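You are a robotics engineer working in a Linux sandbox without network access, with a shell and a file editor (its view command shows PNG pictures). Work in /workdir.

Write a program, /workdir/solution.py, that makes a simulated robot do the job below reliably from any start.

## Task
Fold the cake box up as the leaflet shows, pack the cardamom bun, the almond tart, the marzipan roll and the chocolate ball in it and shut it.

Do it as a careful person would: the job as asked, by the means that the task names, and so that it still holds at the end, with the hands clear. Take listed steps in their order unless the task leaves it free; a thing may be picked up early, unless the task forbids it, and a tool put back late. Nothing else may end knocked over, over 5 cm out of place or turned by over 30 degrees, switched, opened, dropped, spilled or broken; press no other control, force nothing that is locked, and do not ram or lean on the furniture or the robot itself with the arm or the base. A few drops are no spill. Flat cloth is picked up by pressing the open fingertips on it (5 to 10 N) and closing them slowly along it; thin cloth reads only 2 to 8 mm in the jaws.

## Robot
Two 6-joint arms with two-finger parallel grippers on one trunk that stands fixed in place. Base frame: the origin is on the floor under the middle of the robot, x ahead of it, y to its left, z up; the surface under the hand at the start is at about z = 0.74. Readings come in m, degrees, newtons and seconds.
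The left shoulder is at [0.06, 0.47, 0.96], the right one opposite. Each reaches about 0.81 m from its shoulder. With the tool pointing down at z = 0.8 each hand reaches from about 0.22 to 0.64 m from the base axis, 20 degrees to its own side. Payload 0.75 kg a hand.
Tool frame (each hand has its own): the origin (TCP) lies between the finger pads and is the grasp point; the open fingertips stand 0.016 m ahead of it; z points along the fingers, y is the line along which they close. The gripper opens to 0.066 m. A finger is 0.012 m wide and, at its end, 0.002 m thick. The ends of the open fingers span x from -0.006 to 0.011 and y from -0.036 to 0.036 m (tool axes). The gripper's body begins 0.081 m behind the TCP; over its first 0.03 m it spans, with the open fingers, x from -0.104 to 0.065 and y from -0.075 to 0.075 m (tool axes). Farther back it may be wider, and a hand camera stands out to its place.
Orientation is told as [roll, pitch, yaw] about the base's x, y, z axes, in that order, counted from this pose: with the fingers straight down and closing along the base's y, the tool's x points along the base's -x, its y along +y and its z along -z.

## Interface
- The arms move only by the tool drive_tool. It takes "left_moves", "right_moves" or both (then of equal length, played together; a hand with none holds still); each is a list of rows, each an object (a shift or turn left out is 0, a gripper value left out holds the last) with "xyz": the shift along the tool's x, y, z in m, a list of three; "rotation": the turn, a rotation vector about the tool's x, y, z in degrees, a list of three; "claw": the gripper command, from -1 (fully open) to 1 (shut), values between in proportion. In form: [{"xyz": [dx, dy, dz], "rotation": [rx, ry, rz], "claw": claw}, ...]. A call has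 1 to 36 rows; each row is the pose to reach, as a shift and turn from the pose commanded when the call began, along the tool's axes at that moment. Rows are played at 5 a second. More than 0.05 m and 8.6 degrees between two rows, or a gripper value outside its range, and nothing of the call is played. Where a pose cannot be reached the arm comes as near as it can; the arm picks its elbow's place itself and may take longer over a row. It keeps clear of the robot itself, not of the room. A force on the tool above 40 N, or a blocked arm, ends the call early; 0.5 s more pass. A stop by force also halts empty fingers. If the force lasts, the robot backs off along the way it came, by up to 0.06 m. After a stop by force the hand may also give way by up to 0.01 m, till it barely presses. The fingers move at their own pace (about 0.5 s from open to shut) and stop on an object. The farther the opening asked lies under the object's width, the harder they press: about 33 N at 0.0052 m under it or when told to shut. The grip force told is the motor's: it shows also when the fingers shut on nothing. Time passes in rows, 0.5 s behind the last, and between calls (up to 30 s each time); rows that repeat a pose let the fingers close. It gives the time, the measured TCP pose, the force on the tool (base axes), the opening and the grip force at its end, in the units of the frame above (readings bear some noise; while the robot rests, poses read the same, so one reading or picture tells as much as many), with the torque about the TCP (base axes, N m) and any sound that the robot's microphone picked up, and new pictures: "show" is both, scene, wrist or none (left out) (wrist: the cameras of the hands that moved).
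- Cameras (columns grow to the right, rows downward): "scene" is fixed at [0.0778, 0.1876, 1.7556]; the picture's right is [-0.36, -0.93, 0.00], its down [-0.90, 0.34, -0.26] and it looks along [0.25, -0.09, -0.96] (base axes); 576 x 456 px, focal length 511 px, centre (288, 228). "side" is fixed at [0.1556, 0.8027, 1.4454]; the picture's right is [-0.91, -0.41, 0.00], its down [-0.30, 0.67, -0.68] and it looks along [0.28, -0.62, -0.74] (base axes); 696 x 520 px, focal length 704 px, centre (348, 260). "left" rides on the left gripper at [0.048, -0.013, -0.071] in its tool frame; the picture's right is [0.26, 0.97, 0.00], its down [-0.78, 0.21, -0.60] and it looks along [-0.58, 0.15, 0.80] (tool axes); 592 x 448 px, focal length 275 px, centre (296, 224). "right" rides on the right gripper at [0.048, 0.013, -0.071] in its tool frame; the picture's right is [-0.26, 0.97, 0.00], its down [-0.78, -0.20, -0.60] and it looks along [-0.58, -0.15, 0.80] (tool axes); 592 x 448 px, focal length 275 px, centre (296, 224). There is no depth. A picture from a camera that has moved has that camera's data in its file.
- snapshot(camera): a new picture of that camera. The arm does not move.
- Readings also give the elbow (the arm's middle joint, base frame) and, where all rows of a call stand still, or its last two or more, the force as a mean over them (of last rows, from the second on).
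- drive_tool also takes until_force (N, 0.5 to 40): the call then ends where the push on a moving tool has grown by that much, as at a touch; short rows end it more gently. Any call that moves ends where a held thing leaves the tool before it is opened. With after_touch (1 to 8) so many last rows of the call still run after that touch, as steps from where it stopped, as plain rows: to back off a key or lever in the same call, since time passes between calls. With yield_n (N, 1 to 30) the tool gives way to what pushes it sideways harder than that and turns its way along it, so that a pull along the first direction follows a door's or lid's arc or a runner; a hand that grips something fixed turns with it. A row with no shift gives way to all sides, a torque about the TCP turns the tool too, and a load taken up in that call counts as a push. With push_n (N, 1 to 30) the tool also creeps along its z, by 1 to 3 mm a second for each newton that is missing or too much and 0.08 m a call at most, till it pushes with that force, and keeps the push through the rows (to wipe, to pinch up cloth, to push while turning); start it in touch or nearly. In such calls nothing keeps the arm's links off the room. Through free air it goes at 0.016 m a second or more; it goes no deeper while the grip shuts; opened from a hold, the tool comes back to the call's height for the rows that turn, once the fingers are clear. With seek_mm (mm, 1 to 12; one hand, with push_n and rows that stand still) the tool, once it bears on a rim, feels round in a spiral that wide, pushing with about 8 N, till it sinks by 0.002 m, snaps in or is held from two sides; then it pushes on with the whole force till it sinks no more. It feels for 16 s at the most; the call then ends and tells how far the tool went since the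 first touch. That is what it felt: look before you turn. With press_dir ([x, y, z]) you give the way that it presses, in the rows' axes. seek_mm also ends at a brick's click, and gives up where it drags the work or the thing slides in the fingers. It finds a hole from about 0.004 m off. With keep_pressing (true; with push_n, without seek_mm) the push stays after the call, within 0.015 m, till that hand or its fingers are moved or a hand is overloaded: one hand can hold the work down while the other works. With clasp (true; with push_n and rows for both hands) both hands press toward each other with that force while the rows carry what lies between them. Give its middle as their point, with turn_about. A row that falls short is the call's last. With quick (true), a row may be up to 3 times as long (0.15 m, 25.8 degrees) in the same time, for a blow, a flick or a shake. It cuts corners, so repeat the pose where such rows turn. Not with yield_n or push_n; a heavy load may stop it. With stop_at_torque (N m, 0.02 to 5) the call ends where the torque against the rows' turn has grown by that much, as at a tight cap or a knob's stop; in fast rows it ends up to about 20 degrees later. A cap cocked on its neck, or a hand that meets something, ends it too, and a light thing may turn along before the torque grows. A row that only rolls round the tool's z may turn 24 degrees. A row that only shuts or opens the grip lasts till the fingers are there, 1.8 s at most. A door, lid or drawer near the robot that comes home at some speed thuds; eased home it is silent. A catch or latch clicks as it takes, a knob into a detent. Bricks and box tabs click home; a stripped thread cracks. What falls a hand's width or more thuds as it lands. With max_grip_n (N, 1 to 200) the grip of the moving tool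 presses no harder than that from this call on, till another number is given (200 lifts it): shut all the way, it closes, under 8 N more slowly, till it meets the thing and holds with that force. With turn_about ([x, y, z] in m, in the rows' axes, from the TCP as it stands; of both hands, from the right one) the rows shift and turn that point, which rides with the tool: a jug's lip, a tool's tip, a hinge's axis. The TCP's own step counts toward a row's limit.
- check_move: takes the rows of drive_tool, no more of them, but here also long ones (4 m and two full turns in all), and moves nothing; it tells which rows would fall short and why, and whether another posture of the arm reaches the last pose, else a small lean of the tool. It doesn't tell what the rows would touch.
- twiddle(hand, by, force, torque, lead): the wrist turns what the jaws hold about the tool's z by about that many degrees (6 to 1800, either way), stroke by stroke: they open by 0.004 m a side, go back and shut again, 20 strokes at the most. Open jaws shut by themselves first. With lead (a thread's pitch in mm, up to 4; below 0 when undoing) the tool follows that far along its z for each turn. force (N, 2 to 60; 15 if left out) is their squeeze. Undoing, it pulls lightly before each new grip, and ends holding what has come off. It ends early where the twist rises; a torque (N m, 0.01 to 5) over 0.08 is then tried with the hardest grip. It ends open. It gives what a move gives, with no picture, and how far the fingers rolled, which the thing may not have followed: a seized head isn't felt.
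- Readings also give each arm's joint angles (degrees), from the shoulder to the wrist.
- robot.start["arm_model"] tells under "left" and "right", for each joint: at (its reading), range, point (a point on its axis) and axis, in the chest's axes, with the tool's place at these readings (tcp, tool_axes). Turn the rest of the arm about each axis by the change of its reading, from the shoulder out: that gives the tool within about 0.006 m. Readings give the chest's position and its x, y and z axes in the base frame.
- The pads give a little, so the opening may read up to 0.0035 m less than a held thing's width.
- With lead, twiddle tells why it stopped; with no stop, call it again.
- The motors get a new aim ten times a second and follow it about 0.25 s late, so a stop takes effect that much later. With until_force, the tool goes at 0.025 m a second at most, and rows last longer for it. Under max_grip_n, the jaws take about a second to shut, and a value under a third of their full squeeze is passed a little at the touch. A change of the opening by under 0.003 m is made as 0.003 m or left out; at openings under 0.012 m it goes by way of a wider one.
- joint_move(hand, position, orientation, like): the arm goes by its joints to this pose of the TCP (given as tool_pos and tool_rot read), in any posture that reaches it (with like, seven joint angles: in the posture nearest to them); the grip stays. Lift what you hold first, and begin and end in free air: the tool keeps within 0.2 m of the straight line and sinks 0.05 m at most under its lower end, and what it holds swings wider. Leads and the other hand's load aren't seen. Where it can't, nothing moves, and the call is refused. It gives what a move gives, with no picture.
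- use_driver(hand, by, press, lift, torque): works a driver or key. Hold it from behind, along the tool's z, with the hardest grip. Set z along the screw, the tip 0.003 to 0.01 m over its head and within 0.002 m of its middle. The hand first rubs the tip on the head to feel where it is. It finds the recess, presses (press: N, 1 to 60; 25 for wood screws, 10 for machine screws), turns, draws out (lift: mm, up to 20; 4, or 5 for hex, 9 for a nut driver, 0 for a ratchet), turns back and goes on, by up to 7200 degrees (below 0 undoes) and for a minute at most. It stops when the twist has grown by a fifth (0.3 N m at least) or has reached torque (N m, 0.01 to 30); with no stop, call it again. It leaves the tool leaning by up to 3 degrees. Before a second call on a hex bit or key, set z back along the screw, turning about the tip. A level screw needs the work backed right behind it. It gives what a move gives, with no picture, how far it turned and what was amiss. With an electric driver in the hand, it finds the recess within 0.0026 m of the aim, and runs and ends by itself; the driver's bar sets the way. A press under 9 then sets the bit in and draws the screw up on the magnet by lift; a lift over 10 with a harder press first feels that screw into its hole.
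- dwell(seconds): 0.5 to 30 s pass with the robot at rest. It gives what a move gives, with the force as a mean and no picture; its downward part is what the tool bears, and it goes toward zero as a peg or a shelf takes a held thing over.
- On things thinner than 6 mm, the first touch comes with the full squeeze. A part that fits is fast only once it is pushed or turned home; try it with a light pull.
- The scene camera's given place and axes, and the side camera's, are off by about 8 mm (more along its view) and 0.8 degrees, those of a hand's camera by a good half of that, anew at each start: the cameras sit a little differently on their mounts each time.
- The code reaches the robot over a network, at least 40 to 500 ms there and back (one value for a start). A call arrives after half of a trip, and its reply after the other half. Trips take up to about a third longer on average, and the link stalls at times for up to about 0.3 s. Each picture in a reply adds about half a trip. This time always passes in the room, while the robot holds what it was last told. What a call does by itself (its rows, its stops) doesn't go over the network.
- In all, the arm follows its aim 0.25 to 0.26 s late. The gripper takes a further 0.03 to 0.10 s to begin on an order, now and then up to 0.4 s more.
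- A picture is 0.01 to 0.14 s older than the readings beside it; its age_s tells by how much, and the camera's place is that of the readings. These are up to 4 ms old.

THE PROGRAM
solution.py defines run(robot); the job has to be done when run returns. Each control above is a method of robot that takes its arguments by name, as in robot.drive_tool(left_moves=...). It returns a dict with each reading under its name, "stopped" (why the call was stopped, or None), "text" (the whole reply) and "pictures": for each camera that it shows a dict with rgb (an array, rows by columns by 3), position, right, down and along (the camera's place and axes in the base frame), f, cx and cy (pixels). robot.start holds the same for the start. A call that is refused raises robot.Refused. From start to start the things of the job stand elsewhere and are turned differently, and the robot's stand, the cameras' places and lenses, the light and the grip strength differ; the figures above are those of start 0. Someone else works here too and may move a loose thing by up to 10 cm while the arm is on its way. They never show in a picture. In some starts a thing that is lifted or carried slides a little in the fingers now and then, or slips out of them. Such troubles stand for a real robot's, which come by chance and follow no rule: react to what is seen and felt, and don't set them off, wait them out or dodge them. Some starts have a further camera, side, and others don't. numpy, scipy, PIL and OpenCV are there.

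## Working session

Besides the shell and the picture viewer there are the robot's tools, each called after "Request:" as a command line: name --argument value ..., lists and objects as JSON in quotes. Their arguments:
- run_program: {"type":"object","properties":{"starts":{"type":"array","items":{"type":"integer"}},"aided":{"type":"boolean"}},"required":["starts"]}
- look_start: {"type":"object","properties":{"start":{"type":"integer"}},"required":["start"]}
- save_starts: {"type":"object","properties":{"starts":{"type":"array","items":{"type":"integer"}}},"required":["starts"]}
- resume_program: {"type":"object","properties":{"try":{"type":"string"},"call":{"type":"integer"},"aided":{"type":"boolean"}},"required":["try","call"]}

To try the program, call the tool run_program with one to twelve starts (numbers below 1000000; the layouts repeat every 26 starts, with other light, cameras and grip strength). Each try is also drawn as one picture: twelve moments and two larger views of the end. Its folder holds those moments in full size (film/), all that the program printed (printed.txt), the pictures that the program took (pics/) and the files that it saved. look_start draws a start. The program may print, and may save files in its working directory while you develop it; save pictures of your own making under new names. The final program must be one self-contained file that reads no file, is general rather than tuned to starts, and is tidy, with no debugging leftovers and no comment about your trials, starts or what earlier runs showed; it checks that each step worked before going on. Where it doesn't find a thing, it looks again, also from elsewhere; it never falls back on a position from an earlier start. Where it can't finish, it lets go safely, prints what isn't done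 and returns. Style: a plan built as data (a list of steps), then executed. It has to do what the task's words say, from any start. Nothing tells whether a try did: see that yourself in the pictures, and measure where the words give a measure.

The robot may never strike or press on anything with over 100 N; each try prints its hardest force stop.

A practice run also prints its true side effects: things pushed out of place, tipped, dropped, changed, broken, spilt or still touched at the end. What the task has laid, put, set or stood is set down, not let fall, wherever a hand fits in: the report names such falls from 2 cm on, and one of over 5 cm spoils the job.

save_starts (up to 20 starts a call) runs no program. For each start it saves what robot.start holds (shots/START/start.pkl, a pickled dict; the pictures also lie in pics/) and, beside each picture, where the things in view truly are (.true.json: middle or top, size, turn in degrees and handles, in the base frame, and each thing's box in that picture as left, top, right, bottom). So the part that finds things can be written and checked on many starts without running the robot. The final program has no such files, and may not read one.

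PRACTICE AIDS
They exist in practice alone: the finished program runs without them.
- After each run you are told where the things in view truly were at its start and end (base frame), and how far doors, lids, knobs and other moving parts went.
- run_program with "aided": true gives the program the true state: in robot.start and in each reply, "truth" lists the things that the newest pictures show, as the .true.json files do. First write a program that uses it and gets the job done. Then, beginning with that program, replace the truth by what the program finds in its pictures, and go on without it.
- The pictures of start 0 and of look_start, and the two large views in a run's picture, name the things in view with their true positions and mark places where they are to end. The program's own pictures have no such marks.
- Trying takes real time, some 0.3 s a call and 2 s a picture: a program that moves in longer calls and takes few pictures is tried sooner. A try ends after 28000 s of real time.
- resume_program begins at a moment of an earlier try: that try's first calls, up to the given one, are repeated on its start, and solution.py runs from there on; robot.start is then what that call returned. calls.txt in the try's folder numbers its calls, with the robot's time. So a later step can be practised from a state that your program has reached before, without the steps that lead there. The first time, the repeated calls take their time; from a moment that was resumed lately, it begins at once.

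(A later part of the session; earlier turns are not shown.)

```bash
cd /workdir; cat fin/a_geom.py fin/b_box.py
```

```text
"""Fold the cake box as the leaflet shows, pack the four cakes in it and shut it.

The job is the list PLAN at the end of this file. Every step acts, looks at the result with the
cameras and tries again if it fell short. World places are in metres; places on the box are in
millimetres in its own frame (origin in the middle of its floor, x to its right side, y to its
lid, z up). Angles are in degrees, except those of the arms' joints.
"""
import copy
import re
from collections import namedtuple
from contextlib import suppress
from itertools import product

import cv2
import numpy as np
from scipy.optimize import least_squares
from scipy.spatial.transform import Rotation

TABLE = 0.74
UP = np.array([0.0, 0.0, 1.0])
DOWNWARD = np.diag([-1.0, 1.0, -1.0])


class Failed(Exception):
    """A step cannot be finished."""


class Moved(Failed):
    """The box is not where it was last seen."""


class Unreachable(Failed):
    """A pose is out of the arm's reach; nothing of that move was played."""


# ---------------------------------------------------------------------------------- geometry

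def unit(v):
    v = np.asarray(v, float)
    return v / (np.linalg.norm(v, axis=-1, keepdims=True) + 1e-12)


def polar(angle):
    return np.array([np.cos(np.radians(angle)), np.sin(np.radians(angle))])


def cos(angle):
    return np.cos(np.radians(angle))


def sin(angle):
    return np.sin(np.radians(angle))


def heading(v):
    return np.degrees(np.arctan2(v[1], v[0]))


def ramp(start, end, steps):
    return np.linspace(start, end, steps + 1)[1:]


def turn(vector):
    """The matrix of a rotation vector."""
    return cv2.Rodrigues(np.radians(np.array(vector, float)))[0]


def turn_of(matrix):
    """The rotation vector of a matrix."""
    return Rotation.from_matrix(matrix).as_rotvec(degrees=True)


def about(axis, radians):
    i, j = (axis + 1) % 3, (axis + 2) % 3
    matrix = np.eye(3)
    matrix[i, i] = matrix[j, j] = np.cos(radians)
    matrix[j, i] = np.sin(radians)
    matrix[i, j] = -matrix[j, i]
    return matrix


def leaning(toward, angle, spin):
    """Tool axes: the fingers lean by angle toward one heading and close along the heading spin."""
    return turn([angle * sin(toward), -angle * cos(toward), 0]) @ turn([0, 0, spin - 90]) @ DOWNWARD


# -------------------------------------------------------------------------------- kinematics

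SHOULDER = {'left': np.array([0.06, 0.47, 0.96]), 'right': np.array([0.06, -0.47, 0.96])}
JOINT_SIGN = {'left': np.array([-1, 1, 1, -1, 1, -1]), 'right': np.ones(6)}
UPPER_ARM = np.array([0.05955, 0.0, 0.3])
FOREARM, HAND = 0.3, 0.1998
FLANGE = np.array([[0.0, 0, 1], [0, 1, 0], [-1, 0, 0]])
JOINT_LOW = np.radians([-175, -104, 2, -175, -105, -175])
JOINT_HIGH = np.radians([175, 70, 178, 175, 126, 175])
DEAD_BAND = np.radians([0.17, 1.1, 0.45, 0.25, 0.4, 0.3])
STIFFNESS = np.array([43, 215, 215, 10.4, 37, 10.4])
TIP = np.array([0.0032, 0.0, 0.016])
JAWS = 66


def links(q):
    """Axes of the waist, forearm, wrist and hand, and the elbow and wrist from the shoulder."""
    waist = about(2, q[0])
    forearm = waist @ about(1, q[1] + q[2] - np.pi / 2)
    wrist = forearm @ about(0, q[3])
    elbow = waist @ about(1, q[1]) @ UPPER_ARM
    return waist, forearm, wrist, wrist @ about(1, q[4]), elbow, elbow + FOREARM * forearm[:, 0]


def forward(hand, q):
    *_, last, _, wrist_at = links(q)
    axes = last @ about(0, q[5]) @ FLANGE
    return SHOULDER[hand] + wrist_at + HAND * axes[:, 2], axes


def jacobian(q):
    waist, forearm, wrist, last, elbow_at, wrist_at = links(q)
    axes = np.array([UP, waist[:, 1], waist[:, 1], forearm[:, 0], wrist[:, 1], last[:, 0]])
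    points = np.array([np.zeros(3), np.zeros(3), elbow_at, wrist_at, wrist_at, wrist_at])
    return np.vstack([np.cross(axes, wrist_at + HAND * last[:, 0] - points).T, axes.T])


def inverse(hand, place, axes, near):
    """The joint angles nearest to near that put the TCP there, or None."""
    wrist = place - HAND * axes[:, 2] - SHOULDER[hand]
    span, upper = np.linalg.norm(wrist), np.linalg.norm(UPPER_ARM)
    if span > upper + FOREARM - 1e-4:
        return None
    crank = np.arctan2(UPPER_ARM[0], UPPER_ARM[2])
    q1 = np.arctan2(wrist[1], wrist[0])
    q2 = (np.arctan2(np.hypot(*wrist[:2]), wrist[2]) - crank
          - np.arccos((upper ** 2 + span ** 2 - FOREARM ** 2) / (2 * upper * span)))
    q3 = np.pi + crank - np.arccos((upper ** 2 + FOREARM ** 2 - span ** 2) / (2 * upper * FOREARM))
    m = (about(2, q1) @ about(1, q2 + q3 - np.pi / 2)).T @ axes @ FLANGE.T
    both = [np.array([q1, q2, q3, np.arctan2(s * m[1, 0], -s * m[2, 0]),
                      s * np.arccos(np.clip(m[0, 0], -1, 1)), np.arctan2(s * m[0, 1], s * m[0, 2])])
            for s in (1, -1)]
    return min(both, key=lambda q: np.abs(q - near).sum())


def joint_errors(calibration, q):
    """True minus read joint angles: fixed offsets, and sag under the arm's own weight."""
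    waist, forearm, wrist, last, elbow_at, wrist_at = links(q)
    hand = 0.096 * last[:, 0]
    lower = hand + 0.96 * (wrist_at - elbow_at) + 0.135 * forearm[:, 0]
    loads = ((lower + 2.24 * elbow_at, waist[:, 1]), (lower, waist[:, 1]),
             (hand, forearm[:, 0]), (hand, wrist[:, 1]))
    weight = [9.81 * (moment[0] * axis[1] - moment[1] * axis[0]) for moment, axis in loads]
    return calibration[6:12] + calibration[12:18] * np.array([0, *weight, 0])


# ---------------------------------------------------------------------------------- pictures

def white_balance(rgb):
    """Gains that take out a camera's colour cast, from a picture that shows much of the wooden table."""
    colours = cv2.GaussianBlur(rgb.astype('f4'), (0, 0), 1.5).reshape(-1, 3)
    colours = colours[(colours[:, 0] > 90) & (colours[:, 0] < 245)]
    if len(colours) < 5000:
        return np.ones(3, 'f4')
    tints = colours / colours[:, :1]
    wood = tints[tints[:, 2] < 1.15 * np.percentile(tints[:, 2], 10)]
    return np.float32(np.clip([1, 0.785, 0.54] / np.median(wood, 0), 0.75, 1.25))


class Picture:
    """A picture with its camera's pose, and the maps that the fits read."""

    def __init__(self, camera, data, gains, q=None):
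        self.camera, self.q, self.rgb = camera, q, data['rgb']
        self.focal, self.centre = data['f'], np.array([data['cx'], data['cy']]) - 0.5
        self.place = np.array(data['position'], float)
        self.axes = unit([data['right'], data['down'], data['along']]).T
        self.image = image = cv2.GaussianBlur(self.rgb * gains, (0, 0), 0.7)
        bright, blueness = image.max(2), (image[..., 2] + 2) / (image[..., 0] + 2)
        dark = (bright < 0.36 * np.percentile(bright, 97)) & (blueness > 0.68) | (bright < 40)
        square = np.ones((7, 7), 'u1')
        self.robot = cv2.dilate(cv2.morphologyEx(dark.astype('u1'), cv2.MORPH_OPEN, square), square) > 0
        self.wood = (blueness < 0.65) & ~self.robot
        self.tones = np.dstack([np.maximum(image[..., 2] - 0.35 * image[..., 0], 0), blueness])
        self.tones[self.robot] = np.nan

    def project(self, points, place=None, axes=None):
        """Pixels of world points; those behind the camera fall far outside."""
        seen = (points - (self.place if place is None else place)) @ (self.axes if axes is None else axes)
        depth = seen[..., 2:]
        return np.where(depth > 0.02, self.centre + self.focal * seen[..., :2] / np.maximum(depth, 0.02), -999.0)

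    def shows(self, pixels):
        return ((pixels > 3) & (pixels < np.array(self.rgb.shape[1::-1]) - 4)).all(-1)

    def top_view(self, image, grid, height=TABLE):
        """An image of this picture laid out on a level grid of world points."""
        return sample(image, self.project(np.dstack([grid, np.full(grid.shape[:2], height)])))


def sample(image, pixels):
    """The image at a table of pixels, NaN outside it."""
    image, pixels = np.asarray(image, 'f4'), pixels.astype('f4')
    if not pixels.size:
        return np.zeros(pixels.shape[:2] + image.shape[2:], 'f4')
    return np.concatenate([cv2.remap(image, pixels[i:i + 30000], None, cv2.INTER_LINEAR, borderValue=(np.nan,) * 4)
                           for i in range(0, len(pixels), 30000)])


def across(image, pixels, normals, steps):
    return sample(image, pixels[:, None] + normals[:, None] * steps[:, None])


def card_ends(tones, gap):
    """From 0 to 1, how plainly card gives way to wood or to a cut edge along these profiles."""
    inside, outside = tones[:, :-gap], tones[:, gap:]
    darker = (inside[..., 0] - outside[..., 0]) / (inside[..., 0] + 15) / 0.45
    browner = (inside[..., 1] - outside[..., 1]) / 0.2
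    return (0.45 * np.clip(darker, 0, 1) + 0.55 * np.clip(browner, 0, 1)) * (inside[..., 1] > 0.6)


def votes(picture, pixels, normals, offsets, slack, due):
    """Support for outline points moved along their normals by each row of offsets (pixels)."""
    reach = int(min(np.abs(offsets).max(initial=0), 70) + slack) + 1
    ends = card_ends(across(picture.tones, pixels, normals, np.arange(-reach - 2.0, reach + 3)), 4)
    if not ends.size:
        return np.zeros(offsets.shape, 'f4')
    wide = cv2.dilate(np.nan_to_num(ends), np.ones((1, 2 * int(slack) + 1), 'u1'))
    ends = np.where(np.isnan(ends), 0, cv2.blur(wide, (2 * int(slack / 2 + 0.5) + 1, 1)) - 0.25 * due[:, None])
    columns = np.clip(offsets + (reach + 0.5), 0, 2 * reach).astype('i4')
    return ends.astype('f4').ravel()[columns + np.arange(len(ends), dtype='i4') * ends.shape[1]]


def peak_middles(slopes, peaks, steps):
    """The middle of the given peak in each row of slopes, in the measure of steps."""
    near = np.clip(peaks[:, None] + np.arange(-3, 4), 0, len(steps) - 1)
    weights = np.maximum(np.take_along_axis(slopes, near, 1), 0) ** 2
    return (weights * steps[near]).sum(1) / (weights.sum(1) + 1e-9)


def find_edges(picture, pixels, normals, reach):
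    """The nearest edge of card along each normal, whether there is one, and whether the view is clear."""
    steps = np.arange(-reach - 2, reach + 2.01, 0.5)
    tones = across(picture.tones, pixels, normals, steps)
    ends = card_ends(tones, 8)
    slope = np.nan_to_num(tones[:, 3:-5, 0] - tones[:, 5:-3, 0])
    steps, rows = steps[4:-4], np.arange(len(pixels))
    best = (np.nan_to_num(ends) * np.maximum(slope, 0) * np.exp(-0.5 * (steps / reach) ** 2)).argmax(1)
    found = pixels + normals * peak_middles(slope, best, steps)[:, None]
    return found, ends[rows, best] > 0.25, ~np.isnan(ends).any(1)


def shifted(place, axes, change, pivot):
    """A camera's pose after a small shift (m) and turn (rad) about a pivot; takes many at once."""
    turns = Rotation.from_rotvec(change[..., 3:]).as_matrix()
    return pivot + turns @ (place - pivot) + change[..., :3], turns @ axes


# ----------------------------------------------------------------------------- the box's model

Panel = namedtuple('Panel', 'name parent pivot axis outline')


def box_panels():
    """The blank's panels; each hangs on its parent by a crease, and its outline runs anticlockwise."""
    def whole(half):
        return half + [(-x, y) for x, y in half[::-1]]

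    ear = [(94.9, 73.3), (143, 73.3), (143, 113.2), (132.9, 133.5), (94.9, 133.5)]
    wing = [(86.3, 136), (96.3, 138), (105, 143.5), (114, 153), (122, 165), (132.4, 185.5), (132.4, 249.1),
            (88, 266.6), (86.3, 266.6)]
    panels = [
        Panel('floor', None, (0, 0), (0, 0), whole([(91.4, -76.5), (91.4, 76.6)])),
        Panel('front wall', 'floor', (0, -76.5), (-1, 0), whole([(93.3, -129.7), (93.3, -82), (91.8, -76.5)])),
        Panel('wall top', 'front wall', (0, -129.7), (-1, 0), whole([(89, -136.4), (89.2, -129.7)])),
        Panel('inner wall', 'wall top', (0, -136.4), (-1, 0),
              whole([(32.5, -188), (35, -191), (67.3, -191), (69.8, -188), (86.2, -188), (89, -136.4)])),
        Panel('back wall', 'floor', (0, 76.6), (1, 0), whole([(91.8, 76.6), (91.8, 130)])),
        Panel('lid', 'back wall', (0, 130), (1, 0), whole([(86.3, 130), (86.3, 273)])),
        Panel('flap', 'lid', (0, 273), (1, 0), whole([(82.5, 273), (70.8, 318.3)]))]
    for side, sx in (('right', 1), ('left', -1)):
        def mirrored(outline, sy=1):
            return [(sx * x, sy * y) for x, y in outline][::sx * sy]
        panels += [
            Panel(side + ' side', 'floor', (sx * 91.4, 0), (0, -sx),
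                  mirrored([(91.4, -73.3), (144.9, -73.3), (144.9, 73.3), (91.4, 73.3)])),
            Panel(side + ' front ear', side + ' side', (0, -73.3), (-1, 0), mirrored(ear, -1)),
            Panel(side + ' back ear', side + ' side', (0, 73.3), (1, 0), mirrored(ear)),
            Panel(side + ' wing', 'lid', (sx * 86.3, 0), (0, -sx), mirrored(wing))]
    return panels


PANELS = box_panels()
INDEX = {panel.name: i for i, panel in enumerate(PANELS)}
BOUNDS = np.array([[np.min(p.outline, 0), np.max(p.outline, 0)] for p in PANELS]) / 1000
MIDDLE, HALF_THICK = 0.0014, 0.0012

# A state of the box is x, y (mm), yaw and these angles. The inner wall's is shared by the two
# creases beside the wall top.
CREASES = [panel.name for panel in PANELS if panel.name not in ('floor', 'wall top')]
SLOT = {name: 3 + i for i, name in enumerate(CREASES)}


def outline_points(spacing=7):
    """Points on both faces along all edges: panel, place, tangent, face, the panel across a crease or -1."""
    loops = [(i, panel.outline) for i, panel in enumerate(PANELS)]
    loops += [(0, [(x, -72.3), (x, -68), (x + 36.5, -68), (x + 36.5, -72.3)]) for x in (32.3, -68.8)]
    found = []
    for i, loop in loops:
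        creases = [(INDEX[p.parent] if j == i else j, p) for j, p in enumerate(PANELS)
                   if p.parent and i in (j, INDEX[p.parent])]
        for a, b in zip(np.array(loop, float), np.roll(loop, -1, 0)):
            length, tangent = np.linalg.norm(b - a), unit(b - a)
            other = next((j for j, p in creases
                          if all(abs((end - p.pivot) @ p.axis[::-1]) < 0.1 for end in (a, b))), -1)
            count = int(length / spacing + 0.3)
            for k in range(count):
                place = (a + tangent * (1.5 + (length - 3) * (k + 0.5) / count)) / 1000
                for face in (-1, 1) if other < 0 else (-1,):
                    found.append((i, [*place, MIDDLE + face * HALF_THICK], [*tangent, 0], face, other))
    return [np.array(column) for column in zip(*found)]


EDGE_PANEL, EDGE_PLACE, EDGE_TANGENT, EDGE_FACE, EDGE_ACROSS = outline_points()


def edges_on(names):
    """Which outline points lie on these panels or on any that hang on them."""
    found = set(names) | ({'wall top'} if 'inner wall' in names else set())
    for panel in PANELS:
        if panel.parent in found:
            found.add(panel.name)
    return np.isin(EDGE_PANEL, [INDEX[name] for name in found])


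def panel_poses(states):
    """Axes and origins of all panels, for a stack of states."""
    axes = np.empty((len(states), len(PANELS), 3, 3))
    origins = np.empty((len(states), len(PANELS), 3))
    axes[:, 0] = Rotation.from_rotvec(states[:, 2:3] * UP, degrees=True).as_matrix()
    origins[:, 0, :2], origins[:, 0, 2] = states[:, :2] / 1000, TABLE
    for i, panel in enumerate(PANELS[1:], 1):
        shared = panel.name in ('wall top', 'inner wall')
        angles = states[:, SLOT['inner wall']] / 2 if shared else states[:, SLOT[panel.name]]
        fold = Rotation.from_rotvec(angles[:, None] * [*panel.axis, 0], degrees=True).as_matrix()
        pivot, parent = np.array([*np.divide(panel.pivot, 1000), MIDDLE]), INDEX[panel.parent]
        axes[:, i] = axes[:, parent] @ fold
        origins[:, i] = origins[:, parent] + np.einsum('kij,kj->ki', axes[:, parent], pivot - fold @ pivot)
    return axes, origins


def edge_places(poses, which=slice(None)):
    axes, origins = (part[:, EDGE_PANEL[which]] for part in poses)
    return origins + np.einsum('knij,nj->kni', axes, EDGE_PLACE[which])


def edge_pixels(picture, places, tangents, place=None, axes=None):
    """Pixels of outline points, and their normals pointing off the card."""
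    pixels = picture.project(places, place, axes)
    along = unit(picture.project(places + 0.001 * tangents, place, axes) - pixels)
    return pixels, np.stack([-along[..., 1], along[..., 0]], -1)


Outline = namedtuple('Outline', 'row point places tangents due')


def outline_in(picture, states, which=None):
    """The outline points that the picture would show, for each row of states.

    Those on a face turned to the camera are due to show as an edge; the far border of a cut edge
    shows only against more card.
    """
    which = np.arange(len(EDGE_PANEL)) if which is None else np.flatnonzero(which)
    axes, origins = poses = panel_poses(states)
    eye = np.einsum('kpji,kpj->kpi', axes, picture.place - origins) - MIDDLE * UP
    panel, other, face = EDGE_PANEL[which], EDGE_ACROSS[which], EDGE_FACE[which]
    facing = eye[:, panel, 2] * face > 0
    cut_shows = ((eye[:, panel] - EDGE_PLACE[which]) * np.cross(EDGE_TANGENT[which], UP)).sum(-1) > 0
    places = edge_places(poses, which)
    row, column = np.nonzero(np.where(other < 0, facing | cut_shows, facing & (eye[:, other, 2] > 0))
                             & picture.shows(picture.project(places)))
    places, clear = places[row, column], np.ones(len(row), bool)
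    for i, (low, high) in enumerate(BOUNDS):
        local = np.einsum('ni,nij->nj', places - origins[row, i], axes[row, i]) - MIDDLE * UP
        share = local[:, 2] / (local[:, 2] - eye[row, i, 2] + 1e-12)
        cross = (local + share[:, None] * (eye[row, i] - local))[:, :2]
        clear &= ~((share > 0) & (share < 1) & ((cross > low) & (cross < high)).all(1) & (panel[column] != i))
    row, column, point = row[clear], column[clear], which[column[clear]]
    tangents = np.einsum('nij,nj->ni', axes[row, panel[column]], EDGE_TANGENT[point]) * face[column, None]
    return Outline(row, point, places[clear], tangents, facing[row, column] & (other[column] < 0))


# --------------------------------------------------------------------------- fitting the box

def search(pictures, state, ranges, shift=0, spin=0, ignore=()):
    """The best state on a grid: angles of some creases within ranges, and shifts and turns of the box."""
    coarse = max(2.5, shift / 5)
    steps = [np.arange(-round(span / step), round(span / step) + 1) * step
             for span, step in ((shift, coarse), (shift, coarse), (spin, coarse / 2))]
    changes = np.stack(np.meshgrid(*steps), -1).reshape(-1, 3).astype('f4')
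    step = {'back wall': 1.5, 'lid': 1.5, 'front wall': 2.0}
    grid = np.meshgrid(*[np.arange(low, high + 0.1, step.get(name, 3.0)) for name, (low, high) in ranges.items()])
    states = np.tile(state, (grid[0].size if ranges else 1, 1))
    for name, angles in zip(ranges, grid):
        states[:, SLOT[name]] = angles.ravel()
    moving, known = edges_on(ranges), ~edges_on(ignore)
    seen = outline_in(pictures[0], state[None]).places
    if not len(seen):
        return state
    pivot = np.average(seen, 0, np.linalg.norm(seen - pictures[0].place, axis=1) ** -3)
    score = (-0.02 * np.abs(states - state).sum(1)
             - 2 * ((changes / [shift + 1, shift + 1, spin + 1]) ** 2).sum(1)[:, None])
    for picture in pictures:
        for rows, which in ((states, moving & known), (state[None], ~moving & known)):
            o = outline_in(picture, rows, which)
            pixels, normals = edge_pixels(picture, o.places, o.tangents)
            nudges = ([0.001, 0, 0], [0, 0.001, 0], np.cross(UP, o.places - pivot) * np.pi / 180)
            slopes = np.array([((picture.project(o.places + d) - pixels) * normals).sum(1) for d in nudges], 'f4')
            slack = 0.0006 * coarse * picture.focal / np.linalg.norm(pivot - picture.place)
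            support = votes(picture, pixels, normals, changes @ slopes, slack, o.due)
            weight = np.equal.outer(o.row, np.arange(len(rows))) * np.float32(0.5 if picture.q is None else 1)
            score += support @ weight
    change, row = np.unravel_index(score.argmax(), score.shape)
    best, (dx, dy, dyaw) = states[row], changes[change]
    best[:2] = (pivot * 1000 + turn([0, 0, dyaw]) @ ([*best[:2], 0] - pivot * 1000))[:2] + [dx, dy]
    best[2] += dyaw
    return best


Fit = namedtuple('Fit', 'state doubt match edges')


def refine(pictures, state, spread):
    """Least squares on the edges. The first picture sets the frame; the others may sit a little off."""
    prior, count = state.copy(), len(state)
    slack = [np.repeat([0.0004, 0.002] if i == 0 else [0.0012, 0.003], 3) for i in range(len(pictures))]
    scale = np.concatenate([spread, *slack])
    x = np.zeros(len(scale))
    for reach in (5, 4, 3, 2, 2):
        normal, gradient = np.eye(len(x)), x.copy()
        state = prior + (x * scale)[:count]
        poses = panel_poses(state + np.vstack([np.zeros(count), np.eye(count) * 0.01]))
        expected, matched = [], []
        for i, picture in enumerate(pictures):
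            own = slice(count + 6 * i, count + 6 * i + 6)
            changes = (x * scale)[own] + np.vstack([np.zeros(6), np.eye(6) * 1e-5])
            pivot = picture.place if picture.q is not None else np.array([*prior[:2] / 1000, TABLE])
            eyes, axes = shifted(picture.place, picture.axes, changes, pivot)
            o = outline_in(picture, state[None])
            places = edge_places(poses, o.point)
            pixels, normals = edge_pixels(picture, o.places, o.tangents, eyes[0], axes[0])
            found, ok, clear = find_edges(picture, pixels, normals, reach if picture.q is not None else 2)
            slopes = np.zeros((len(x), len(pixels)))
            slopes[:count] = ((picture.project(places[1:], eyes[0], axes[0]) - pixels) * normals).sum(-1) / 0.01
            slopes[own] = ((picture.project(o.places, eyes[1:, None], axes[1:]) - pixels) * normals).sum(-1) / 1e-5
            slopes *= scale[:, None]
            error = ((pixels - found) * normals).sum(1)
            weight = ok * clear * np.where(o.due, 1, 0.3) / (1 + (error / (0.35 * reach)) ** 2)
            normal += (slopes * weight) @ slopes.T
            gradient += slopes @ (weight * error)
            expected.append(np.sum(o.due & clear))
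            matched.append(o.point[o.due & clear & ok & (np.abs(error) < 1.5)])
        x -= np.linalg.solve(normal, gradient)
    doubt = (np.sqrt(np.diag(np.linalg.inv(normal))) * scale)[:count]
    edges = np.bincount(EDGE_PANEL[np.concatenate(matched)], minlength=len(PANELS))
    return Fit(prior + (x * scale)[:count], doubt, len(matched[0]) / max(expected[0], 25), edges)


def fit_box(pictures, state, free=(), shift=10, spin=5):
    """Fit the box to pictures. free: groups of creases that may have moved, each as {name: range}."""
    names = [name for group in free for name in group]
    if free and len(free[0]) == 1:
        state = search(pictures, state, free[0], shift, spin, [name for name in names if name not in free[0]])
    else:
        state = search(pictures, state, {}, shift, spin, names)
    for group in free:
        state = search(pictures, state, group)
    spread = np.r_[4, 4, 2, np.where(np.abs(state[3:]) > 2, 1.0, 0.15)]
    spread[[SLOT[name] for name in names]] = 6
    return refine(pictures, state, spread)


def locate_camera(picture, state, pivot, spread):
    """The pose from which a picture shows the flat blank, weights for errors in it, and the share of edges found."""
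    spread, random = np.repeat(spread, 3), np.random.default_rng(0)
    start, change = (picture.place, picture.axes), np.zeros(6)
    picture = copy.copy(picture)
    for width, slack in ((1, 5), (0.5, 4), (0.25, 2.5), (0.1, 1.5), (0, 4), (0, 3), (0, 2)):
        eyes, axes = shifted(*start, change + np.vstack([np.zeros(6), np.diag(spread) / 100]), pivot)
        picture.place, picture.axes = eyes[0], axes[0]
        o = outline_in(picture, state[None], EDGE_FACE > 0)
        pixels, normals = edge_pixels(picture, o.places, o.tangents)
        slopes = ((picture.project(o.places, eyes[1:, None], axes[1:]) - pixels) * normals).sum(-1) * 100
        if width:
            tries = np.vstack([np.zeros(6), random.normal(size=(4000, 6)) * width])
            score = votes(picture, pixels, normals, (tries @ slopes).astype('f4'), slack, o.due).sum(1)
            change += spread * tries[np.argmax(score - ((tries + change / spread) ** 2).sum(1))]
        else:
            found, ok, clear = find_edges(picture, pixels, normals, slack)
            error = ((pixels - found) * normals).sum(1)
            weighed = slopes * ok * clear / (1 + (error / (0.35 * slack)) ** 2)
            change -= spread * np.linalg.solve(np.eye(6) + weighed @ slopes.T, change / spread + weighed @ error)
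    doubt = np.linalg.inv(1e-3 * np.eye(6) + 0.3 * weighed @ slopes.T) * np.outer(spread, spread)
    weights = np.linalg.inv(np.linalg.cholesky(doubt + np.diag(np.repeat([0.0005, 0.003], 3) ** 2)))
    match = np.sum(ok & clear & (np.abs(error) < 1.2)) / max(clear.sum(), 40)
    return *shifted(*start, change, pivot), weights, match
```

```bash
cd /workdir; cat fin/c_arm.py fin/d_find.py
```

```text
# ------------------------------------------------------------------------------ moving the arms

# Where the fingertips are to be. place is that of the point lying offset mm along the tool's y
# from the middle between them; claw is the opening to ask for (mm); force is to act on the world.
Aim = namedtuple('Aim', 'place axes claw force offset', defaults=(None, np.zeros(3), 0))
Drive = namedtuple('Drive', 'aim q lag command')


def raised(aim, height):
    return aim._replace(place=aim.place + height * UP, force=np.zeros(3))


def between(start, end, share):
    """A pose on the straight way between two."""
    return (start[0] + (end[0] - start[0]) * share, start[1] @ turn(turn_of(start[1].T @ end[1]) * share))


def steps_between(start, end, shift, swing):
    far, wide = np.linalg.norm(end[0] - start[0]), np.linalg.norm(turn_of(start[1].T @ end[1]))
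    return max(1, int(np.ceil(max(far / shift, wide / swing) - 1e-6)))


class Arm:
    """One arm. Its joints are soft and stick, so each command leads the aim by what they will lack."""

    def __init__(self, hand, reply):
        self.hand, self.calibration, self.sliding, self.q = hand, np.zeros(18), np.zeros(6), None
        self.read(reply)
        self.restart()

    def read(self, reply):
        def reading(name):
            return np.array(reply[f'{self.hand}_{name}'], float)

        rough = np.radians(reading('joint angles')[[0, 1, 3, 4, 5, 6]]) * JOINT_SIGN[self.hand]
        axes = Rotation.from_euler('xyz', reading('tool_rot'), degrees=True).as_matrix() @ DOWNWARD
        q = inverse(self.hand, reading('tool_pos'), axes, rough)
        if q is None or np.abs(q - rough).max() > 0.004:
            q = rough
        if self.q is not None:
            self.sliding = np.clip(self.sliding + (q - self.q) / np.radians(0.12), -1, 1)
        self.q, self.force, self.torque = q, reading('ft_force'), reading('ft_torque')
        self.width, self.squeeze = 1000 * float(reading('width')), float(reading('finger_force'))

    def restart(self):
        """Aim at where the arm is, as the robot itself does after a stop."""
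        self.bias = np.zeros(6)
        self.drive = Drive(Aim(*self.tips()), self.q, np.zeros(6), forward(self.hand, self.q))

    def calibrate(self, calibration):
        self.calibration = calibration
        self.drive = self.drive._replace(aim=Aim(*self.tips(self.drive.q)))

    @property
    def aim(self):
        return self.drive.aim._replace(claw=None)

    def tips(self, q=None):
        """The true place of the middle between the fingertips, and the tool's axes."""
        q = self.q if q is None else q
        place, axes = forward(self.hand, q + joint_errors(self.calibration, q))
        return place + axes @ TIP, axes

    def finger(self, sign):
        place, axes = self.tips()
        return place + axes[:, 1] * sign * self.width / 2000

    def borne(self):
        """The force with which the hand bears down, less the joints' friction."""
        lever = jacobian(self.q)[:3, 1]
        return (lever @ self.force + 2 * self.sliding[1] + 0.9 * self.sliding[2]) / lever[2]

    def joints(self, aim, near=None):
        place = aim.place - aim.axes @ (TIP + [0, aim.offset / 1000, 0])
        q = inverse(self.hand, place, aim.axes, self.drive.q if near is None else near)
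        if q is not None:
            q = q - joint_errors(self.calibration, q)
        if q is None or (q < JOINT_LOW).any() or (q > JOINT_HIGH).any():
            raise Unreachable(f'the {self.hand} hand does not reach {np.round(aim.place, 2)}')
        return q

    def reaches(self, *aims):
        try:
            return all(abs(self.joints(aim)[4]) > 0.2 for aim in aims)
        except Unreachable:
            return False

    def plan(self, aims, speed, swing):
        """One Drive for each row on the way through these aims."""
        drives = [self.drive]
        for aim in aims:
            last = drives[-1].aim
            start = (last.place + last.axes[:, 1] * (aim.offset - last.offset) / 1000, last.axes)
            for share in ramp(0, 1, steps_between(start, aim, speed / 1000, swing)):
                force = last.force + (np.array(aim.force, float) - last.force) * share
                drives.append(self.follow(drives[-1], Aim(*between(start, aim, share), aim.claw, force, aim.offset)))
        return drives[1:]

    def follow(self, last, aim):
        q = self.joints(aim, last.q)
        lag = np.clip(last.lag + 4 * (q - last.q), -DEAD_BAND, DEAD_BAND)
        lever = aim.axes @ (TIP + [0, aim.offset / 1000, 0])
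        give = jacobian(q).T @ np.r_[aim.force, np.cross(lever, aim.force)] / STIFFNESS
        loaded = np.array([1, np.clip(1 + aim.force[2] / 28, 0.55, 1), 1, 1, 1, 1])
        command = np.clip(q + lag * loaded - self.bias + give, JOINT_LOW, JOINT_HIGH)
        return Drive(aim, q, lag, forward(self.hand, command))


class Rig:
    """Both arms and the cameras."""

    def __init__(self, robot):
        self.robot, self.reply, self.clicks, self.scene_pose = robot, robot.start, 0, None
        self.arms = {hand: Arm(hand, robot.start) for hand in SHOULDER}
        self.gains = {camera: white_balance(data['rgb']) for camera, data in robot.start['pictures'].items()}

    def take(self, reply):
        self.reply = reply
        self.clicks += sum(line.count('click') for line in reply['text'].split('\n') if line.startswith('heard'))
        for arm in self.arms.values():
            arm.read(reply)

    def dwell(self, seconds):
        self.take(self.robot.dwell(seconds=seconds))

    def picture(self, camera):
        data = self.robot.snapshot(camera=camera)['pictures'][camera]
        picture = Picture(camera, data, self.gains[camera], self.arms[camera].q if camera in self.arms else None)
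        if camera in self.arms:
            picture.place, picture.axes = camera_pose(camera, self.arms[camera].calibration, picture.q)
        elif self.scene_pose:
            picture.place, picture.axes = self.scene_pose
        return picture

    def move(self, ways, speed=25, swing=5, hold=0, free=False, grip=None):
        """Take hands through lists of aims, at so many mm and degrees a row; False if a force stopped them.

        hold repeats the last row, grip limits the squeeze from now on, and in free air the arms
        learn from where they come to rest.
        """
        plans = {hand: self.arms[hand].plan(aims, speed, swing) for hand, aims in ways.items()}
        count = max(len(plan) for plan in plans.values()) + hold
        rows = [{hand: plan[min(i, len(plan) - 1)] for hand, plan in plans.items()} for i in range(count)]
        before = {hand: self.arms[hand].drive.q for hand in ways}
        for _ in range(count + 3):
            rows = rows[self.play(rows, {} if grip is None else {'max_grip_n': grip}):]
            if 'held' not in (self.reply['stopped'] or 'held'):
                for hand in ways:
                    self.arms[hand].restart()
                return False
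            if not rows:
                break
        for hand in ways if free else ():
            arm = self.arms[hand]
            arm.bias += 0.4 * (np.abs(arm.drive.q - before[hand]) > DEAD_BAND) * (arm.q - arm.drive.q)
        return True

    def play(self, rows, options):
        """Play as many of the rows as fit into one call, and tell how many are done."""
        start = {hand: self.arms[hand].drive.command for hand in rows[0]}
        last, moves, source = start, {f'{hand}_moves': [] for hand in start}, []
        for i, row in enumerate(rows):
            parts = max(steps_between(last[hand], drive.command, 0.049, 8.4) for hand, drive in row.items())
            if i and (len(source) + parts > 36 or any(steps_between(start[hand], drive.command, 9, 150) > 1
                                                      for hand, drive in row.items())):
                break
            for hand, drive in row.items():
                origin, axes = start[hand]
                claw = {} if drive.aim.claw is None else {'claw': float(np.clip(1 - 2 * drive.aim.claw / JAWS, -1, 1))}
                for share in ramp(0, 1, parts):
                    place, turned = between(last[hand], drive.command, share)
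                    moves[f'{hand}_moves'].append({'xyz': (axes.T @ (place - origin)).tolist(),
                                                   'rotation': turn_of(axes.T @ turned).tolist(), **claw})
            last, source = {hand: drive.command for hand, drive in row.items()}, source + [i] * parts
        if 'short' in self.robot.check_move(**moves)['text']:
            raise Unreachable(f'the {" or ".join(start)} hand would fall short')
        self.take(self.robot.drive_tool(**moves, **options))
        stop = re.search(r'row (\d+)', self.reply['stopped'] or '')
        done = source[min(int(stop[1]), len(source)) - 1] if stop else source[-1]
        for hand, drive in rows[done].items():
            arm = self.arms[hand]
            arm.drive = drive._replace(command=forward(hand, arm.q)) if self.reply['stopped'] else drive
        return done if self.reply['stopped'] else done + 1

    def arc(self, hand, start, end):
        """Aims on the way from one aim to another on which the joints turn evenly."""
        arm = self.arms[hand]
        first = arm.joints(start)
        last = arm.joints(end, first)
        count = int(np.abs(last - first).max() / 0.08) + 1
        return [Aim(*arm.tips(first + (last - first) * share), end.claw) for share in ramp(0, 1, count)]


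class Bearing:
    """One hand bears on the work with a steady force while it goes through rows; pose makes a row an Aim."""

    def __init__(self, rig, hand, force, pose):
        self.rig, self.arm, self.force, self.pose = rig, rig.arms[hand], force, pose
        self.asked = 0.7 * force

    def go(self, rows, chunk=3, hold=0, gain=0.45, speed=40, grip=None):
        """Play rows a few at a time and trim the force in between; tells how much is still lacking."""
        lack = self.force
        for i in range(0, len(rows), chunk):
            aims = [self.pose(row)._replace(force=-self.asked * UP) for row in rows[i:i + chunk]]
            if self.rig.move({self.arm.hand: aims}, speed, 8.01, hold * (i + chunk >= len(rows)), grip=grip):
                lack = min(self.force - self.arm.borne(), 1.5 * (32 - np.linalg.norm(self.arm.force)))
                self.asked = np.clip(self.asked + np.clip(lack * gain, -6, 6), 3, 50)
            else:
                self.asked *= 0.75
        return lack

    def build(self, row):
        for _ in range(6):
            if abs(self.go([row], hold=1, gain=0.9)) < 2.5:
                break


# ---------------------------------------------------------------------------------- calibration

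# A calibration is the hand camera's shift and turn on its mount, the joints' offsets and their sag.
CALIBRATION_SPREAD = np.r_[[0.0005] * 3, [0.003] * 3, 0.02, 0.02, 0.02, 0.03, 0.04, 0.06,
                           1e-6, 0.001, 0.001, 0.006, 0.006, 1e-6]


def mount(hand, calibration):
    """The hand camera's place and axes in the tool's frame."""
    s = 1 if hand == 'left' else -1
    axes = unit([[0.256 * s, 0.9667, 0], [-0.7755, 0.2054 * s, -0.597], [-0.5771, 0.1528 * s, 0.8023]]).T
    return [0.04815, -0.01266 * s, -0.07075] + calibration[:3], turn(np.degrees(calibration[3:6])) @ axes


def camera_pose(hand, calibration, q):
    place, axes = forward(hand, q + joint_errors(calibration, q))
    offset, view = mount(hand, calibration)
    return place + axes @ offset, axes @ view


def fit_mount(hand, pictures):
    """How the hand camera sits on its mount, from the outline of the open fingers in its pictures."""
    edges = (((8.14, 35.12, 16), (7.35, 14.7, -35), np.linspace(0.12, 1, 14)),
             ((8.14, 33, 16), (-9.8, 0, 0), np.linspace(0.2, 0.8, 5)),
             ((-1.66, 33, 16), (-12.25, 3.5, -35), np.linspace(0.12, 1, 14)))
    points, tangents, insides = np.array([
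        np.multiply([start + np.multiply(along, share), along, (2, 36, 2)], [1, side, 1]) / 1000
        for side in (1, -1) for start, along, shares in edges for share in shares]).transpose(1, 0, 2)
    greys = [cv2.GaussianBlur(picture.rgb.astype('f4').mean(2), (0, 0), 0.6) for picture in pictures]
    x, spread, camera = np.zeros(6), np.array([0.004, 0.003, 0.006, 0.007, 0.007, 0.007]), pictures[0]
    for reach in (24, 10, 4, 2):
        pixels, normals = edge_pixels(camera, points, tangents, *mount(hand, x))
        normals *= np.sign(((pixels - camera.project(insides, *mount(hand, x))) * normals).sum(1))[:, None]
        steps = np.arange(-reach - 1, reach + 1.01, 0.5)
        tones = np.nan_to_num(np.concatenate([across(grey, pixels, normals, steps) for grey in greys]))
        slope = tones[:, 2:] - tones[:, :-2]
        best = (slope * (tones[:, :-2] < 130)).argmax(1)
        offsets = peak_middles(slope, best, steps[1:-1]).reshape(len(greys), -1)
        found = (slope[np.arange(len(slope)), best] > 15).reshape(len(greys), -1)

        def misfit(y):
            moved = ((camera.project(points, *mount(hand, y)) - pixels) * normals).sum(1)
            return np.r_[0.5 * y / spread, (moved - offsets)[found]]
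        x = least_squares(misfit, x, loss='soft_l1', f_scale=0.5, x_scale=spread).x
    return x


def fit_arms(pictures, state):
    """Calibrations of both arms and the flat blank's state from hand pictures of it; also how many fit."""
    parts = {'left': slice(0, 18), 'right': slice(18, 36)}
    prior = np.r_[np.zeros(36), state[:3]]
    for hand, part in parts.items():
        prior[part][:6] = fit_mount(hand, [picture for picture in pictures if picture.camera == hand])
    x, spread = prior.copy(), np.r_[CALIBRATION_SPREAD, CALIBRATION_SPREAD, 12, 12, 1.5]

    def misfit(y):
        back = turn([0, 0, state[2] - y[38]])
        rows = [(y - prior) / spread]
        for picture, pivot, (place, axes, weights) in sights:
            eye, view = camera_pose(picture.camera, y[parts[picture.camera]], picture.q)
            eye, off = [*state[:2] / 1000, 0] + back @ (eye - [*y[36:38] / 1000, 0]), back @ view @ axes.T
            rows.append(weights @ np.r_[eye - pivot - off @ (place - pivot), np.radians(turn_of(off))])
        return np.concatenate(rows)

    for doubt in ((0.012, 0.045), (0.005, 0.02), (0.002, 0.008)):
        state, sights = np.r_[x[36:], state[3:]], []
        for picture in pictures:
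            picture.place, picture.axes = camera_pose(picture.camera, x[parts[picture.camera]], picture.q)
            pivot = picture.place + 0.1 * picture.axes[:, 2]
            *sight, match = locate_camera(picture, state, pivot, doubt)
            sights += [(picture, pivot, sight)] * int(match > 0.6)
        x = least_squares(misfit, x, loss='cauchy', f_scale=2, x_scale=spread, max_nfev=15).x
    for picture in pictures:
        picture.place, picture.axes = camera_pose(picture.camera, x[parts[picture.camera]], picture.q)
    errors = np.abs(misfit(x)[len(x):]).reshape(-1, 6).max(1, initial=0)
    good = [picture.camera for (picture, _, _), error in zip(sights, errors) if error < 4]
    return {hand: x[part] for hand, part in parts.items()}, np.r_[x[36:], state[3:]], min(map(good.count, parts))


# ------------------------------------------------------------------------ finding things on the table

CELL = 0.004
GRID = np.stack(np.meshgrid(np.arange(0.0, 0.8, CELL), np.arange(-0.52, 0.8, CELL), indexing='ij'), -1)


def cells(points):
    """Columns and rows of world points in GRID."""
    return (points[..., 1::-1] - GRID[0, 0, ::-1]) / CELL


def silhouette(state, eye):
    """The cells of the table that the box hides from an eye."""
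    mask, (axes, origins) = np.zeros(GRID.shape[:2], 'u1'), panel_poses(state[None])
    for i, panel in enumerate(PANELS):
        corners = origins[0, i] + np.divide(panel.outline, 1000) @ axes[0, i, :, :2].T
        corners = eye + (corners - eye) * (eye[2] - TABLE) / (eye[2] - corners[:, 2:])
        cv2.fillPoly(mask, [np.round(cells(corners) * 16).astype('i4')], 1, shift=4)
    return mask


def find_box(picture, state):
    """Look for the box, folded as in state, all over the table in a picture from above; None if it isn't there."""
    bright = picture.rgb.max(2) > 0.5 * np.percentile(picture.rgb.max(2), 97)
    card = np.pad(np.nan_to_num(picture.top_view(np.where(picture.wood, -1, bright & ~picture.robot), GRID)), 50)
    square, trials = np.ones((11, 11), 'u1'), []
    for yaw in np.arange(-60, 61, 2):
        trial = np.r_[380, 140, yaw, state[3:]]
        mask = silhouette(trial, picture.place)
        rims = 2.0 * mask - cv2.dilate(mask, square) - cv2.erode(mask, square)
        scores = cv2.matchTemplate(card, np.float32(rims + 0.1 * mask)[10:-10, 70:-50], cv2.TM_CCORR)[:105]
        trial[:2] += 1000 * CELL * (np.array(np.unravel_index(scores.argmax(), scores.shape)) - [60, 120])
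        trials.append((scores.max(), trial))
    peaks = [trial for i, trial in enumerate(trials) if trial[0] >= max(t[0] for t in trials[max(i - 3, 0):i + 4])]
    found = [(locate_camera(picture, trial, np.r_[trial[:2] / 1000, TABLE], (0.006, 0.01))[-1], trial)
             for _, trial in sorted(peaks, key=lambda peak: -peak[0])[:4]]
    match, trial = max(found, key=lambda pair: pair[0])
    return trial if match > 0.35 else None


def free_room(pictures, state):
    """For each cell of the table, how far (mm) it is from things other than the box; below 0 inside them."""
    wood, seen = np.zeros(GRID.shape[:2]), np.zeros(GRID.shape[:2])
    for picture in pictures:
        view = picture.top_view(np.where(picture.robot, np.nan, picture.wood), GRID)
        near = np.linalg.norm(GRID - picture.place[:2], axis=2) < 3 * (picture.place[2] - TABLE)
        wood, seen = wood + near * (view > 0.5), seen + near * np.isfinite(view)
    blank = cv2.dilate(silhouette(state, np.array([0.4, 0.2, 9])), np.ones((5, 5), 'u1'))
    taken = np.uint8((wood < 0.3 * seen) & (blank == 0) & (GRID[..., 0] > 0.24))
    taken = cv2.morphologyEx(taken, cv2.MORPH_OPEN, np.ones((4, 4), 'u1'))
    taken = cv2.morphologyEx(taken, cv2.MORPH_CLOSE, np.ones((13, 13), 'u1'))
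    outside, inside = (cv2.distanceTransform(mask, cv2.DIST_L2, 5) for mask in (1 - taken, taken))
    return 1000 * CELL * np.minimum(outside - inside, 100)


# Colours as green over red and blue over red, with how far each may stray.
TINTS = {'orange': ((0.655, 0.43), (0.07, 0.16)), 'cocoa': ((0.775, 0.635), (0.04, 0.04)),
         'green': ((1.25, 0.67), (0.13, 0.12)), 'chocolate': ((0.85, 0.77), (0.06, 0.08)),
         'golden': ((0.80, 0.54), (0.11, 0.2)), 'white': ((1.0, 0.97), (0.09, 0.15))}

# A cake is drawn in layers, each a colour and level rings (half length, half width, height) round
# which it is stretched. girth is the height of its widest part; slot is its place in the box with
# the heading along which the jaws close there.
Cake = namedtuple('Cake', 'layers corners girth slot')
CAKES = {
    'cardamom bun': Cake([('orange', [(24, 24, 1), (27, 27, 7), (27, 27, 12), (24, 24, 19), (15, 15, 25)])],
                         1, 11, (22, 32, 151)),
    'almond tart': Cake([('golden', [(24, 16, 0), (31.5, 22.5, 21)]), ('white', [(27.5, 18.5, 23)])],
                        1, 16, (-22, -15, 174)),
    'marzipan roll': Cake([('chocolate', [(34, 6, 1), (34, 13, 11), (34, 7, 22)]),
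                           ('green', [(18, 6, 1), (18, 13, 11), (18, 7, 22)])], 0.2, 11, (50, -14, 155)),
    'chocolate ball': Cake([('cocoa', [(10, 10, 2), (16, 16, 8), (17.5, 17.5, 14), (15, 15, 22), (8, 8, 28)])],
                           1, 14, (-46, 38, 205))}
Sighting = namedtuple('Sighting', 'match place yaw')


def half_sizes(cake):
    return np.max(cake.layers[0][1], 0)[:2]


def draw_cake(cake, yaw, eye, cell, size):
    """A top view of a cake's layers (1, 2) and of a band round them (-1), from an eye so many mm from its foot."""
    circle = polar(np.arange(0, 360, 15)).T
    circle, labels = np.sign(circle) * np.abs(circle) ** cake.corners, np.zeros((size, size), 'u1')
    for i, (_, rings) in enumerate(cake.layers, 1):
        points = np.vstack([np.c_[circle * ring[:2], np.full(len(circle), ring[2])] for ring in rings])
        points = points @ turn([0, 0, yaw]).T
        points = eye + (points - eye) * (eye[2] - cake.girth) / (eye[2] - points[:, 2:])
        corners = np.round((points[:, 1::-1] / cell + size // 2) * 16).astype('i4')
        cv2.fillConvexPoly(labels, cv2.convexHull(corners), i, shift=4)
    wider = cv2.dilate(labels, cv2.getStructuringElement(cv2.MORPH_ELLIPSE, (2 * round(6 / cell) + 1,) * 2))
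    return np.where(labels > 0, labels, -1 * (wider > 0))


def likeness(view, colour):
    tint, leeway = TINTS[colour]
    off = np.linalg.norm(((view[..., 1:] + 2) / (view[..., :1] + 2) - tint) / leeway, axis=2)
    return np.nan_to_num(np.clip(2 - off, 0, 1)).astype('f4')


def find_cake(picture, cake, near, reach):
    """The best sighting of a cake whose foot is within reach (mm) of near."""
    def share(image, mask):
        return np.maximum(cv2.matchTemplate(image, np.float32(mask / max(mask.sum(), 1)), cv2.TM_CCORR), 0)

    for cell, reach in ((2.0, reach), (1.0, 6)):
        margin, count = round(60 / cell), round(reach / cell)
        steps = np.arange(-margin - count, margin + count + 1) * cell / 1000
        grid = near[:2] + np.stack(np.meshgrid(steps, steps, indexing='ij'), -1)
        view = picture.top_view(picture.image, grid, near[2] + cake.girth / 1000)
        layers = [likeness(view, colour) for colour, _ in cake.layers]
        ground = np.maximum(layers[0], 0.5 * likeness(view, 'golden'))
        offsets, sightings = np.moveaxis(np.indices((2 * margin + 1,) * 2) - margin, 0, -1), []
        for yaw in np.arange(0, 180, 5 * cell) if np.ptp(half_sizes(cake)) else [0]:
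            labels = draw_cake(cake, yaw, 1000 * (picture.place - near), cell, 2 * margin + 1)
            quarter = 2 * (offsets @ polar(yaw) > 0) + (offsets @ polar(yaw + 90) > 0)
            scores = np.prod([share(layers[0], (labels == 1) & (quarter == i)) for i in range(4)], 0) ** 0.25
            scores *= 1 - 0.7 * share(ground, labels < 0)
            if len(layers) > 1:
                scores *= share(layers[1], labels == 2) ** 0.7
            shift = (np.array(np.unravel_index(scores.argmax(), scores.shape)) - count) * cell / 1000
            sightings.append(Sighting(float(scores.max()), near + [*shift, 0], yaw))
        best = max(sightings, key=lambda sighting: sighting.match)
        near = best.place
    return best
```

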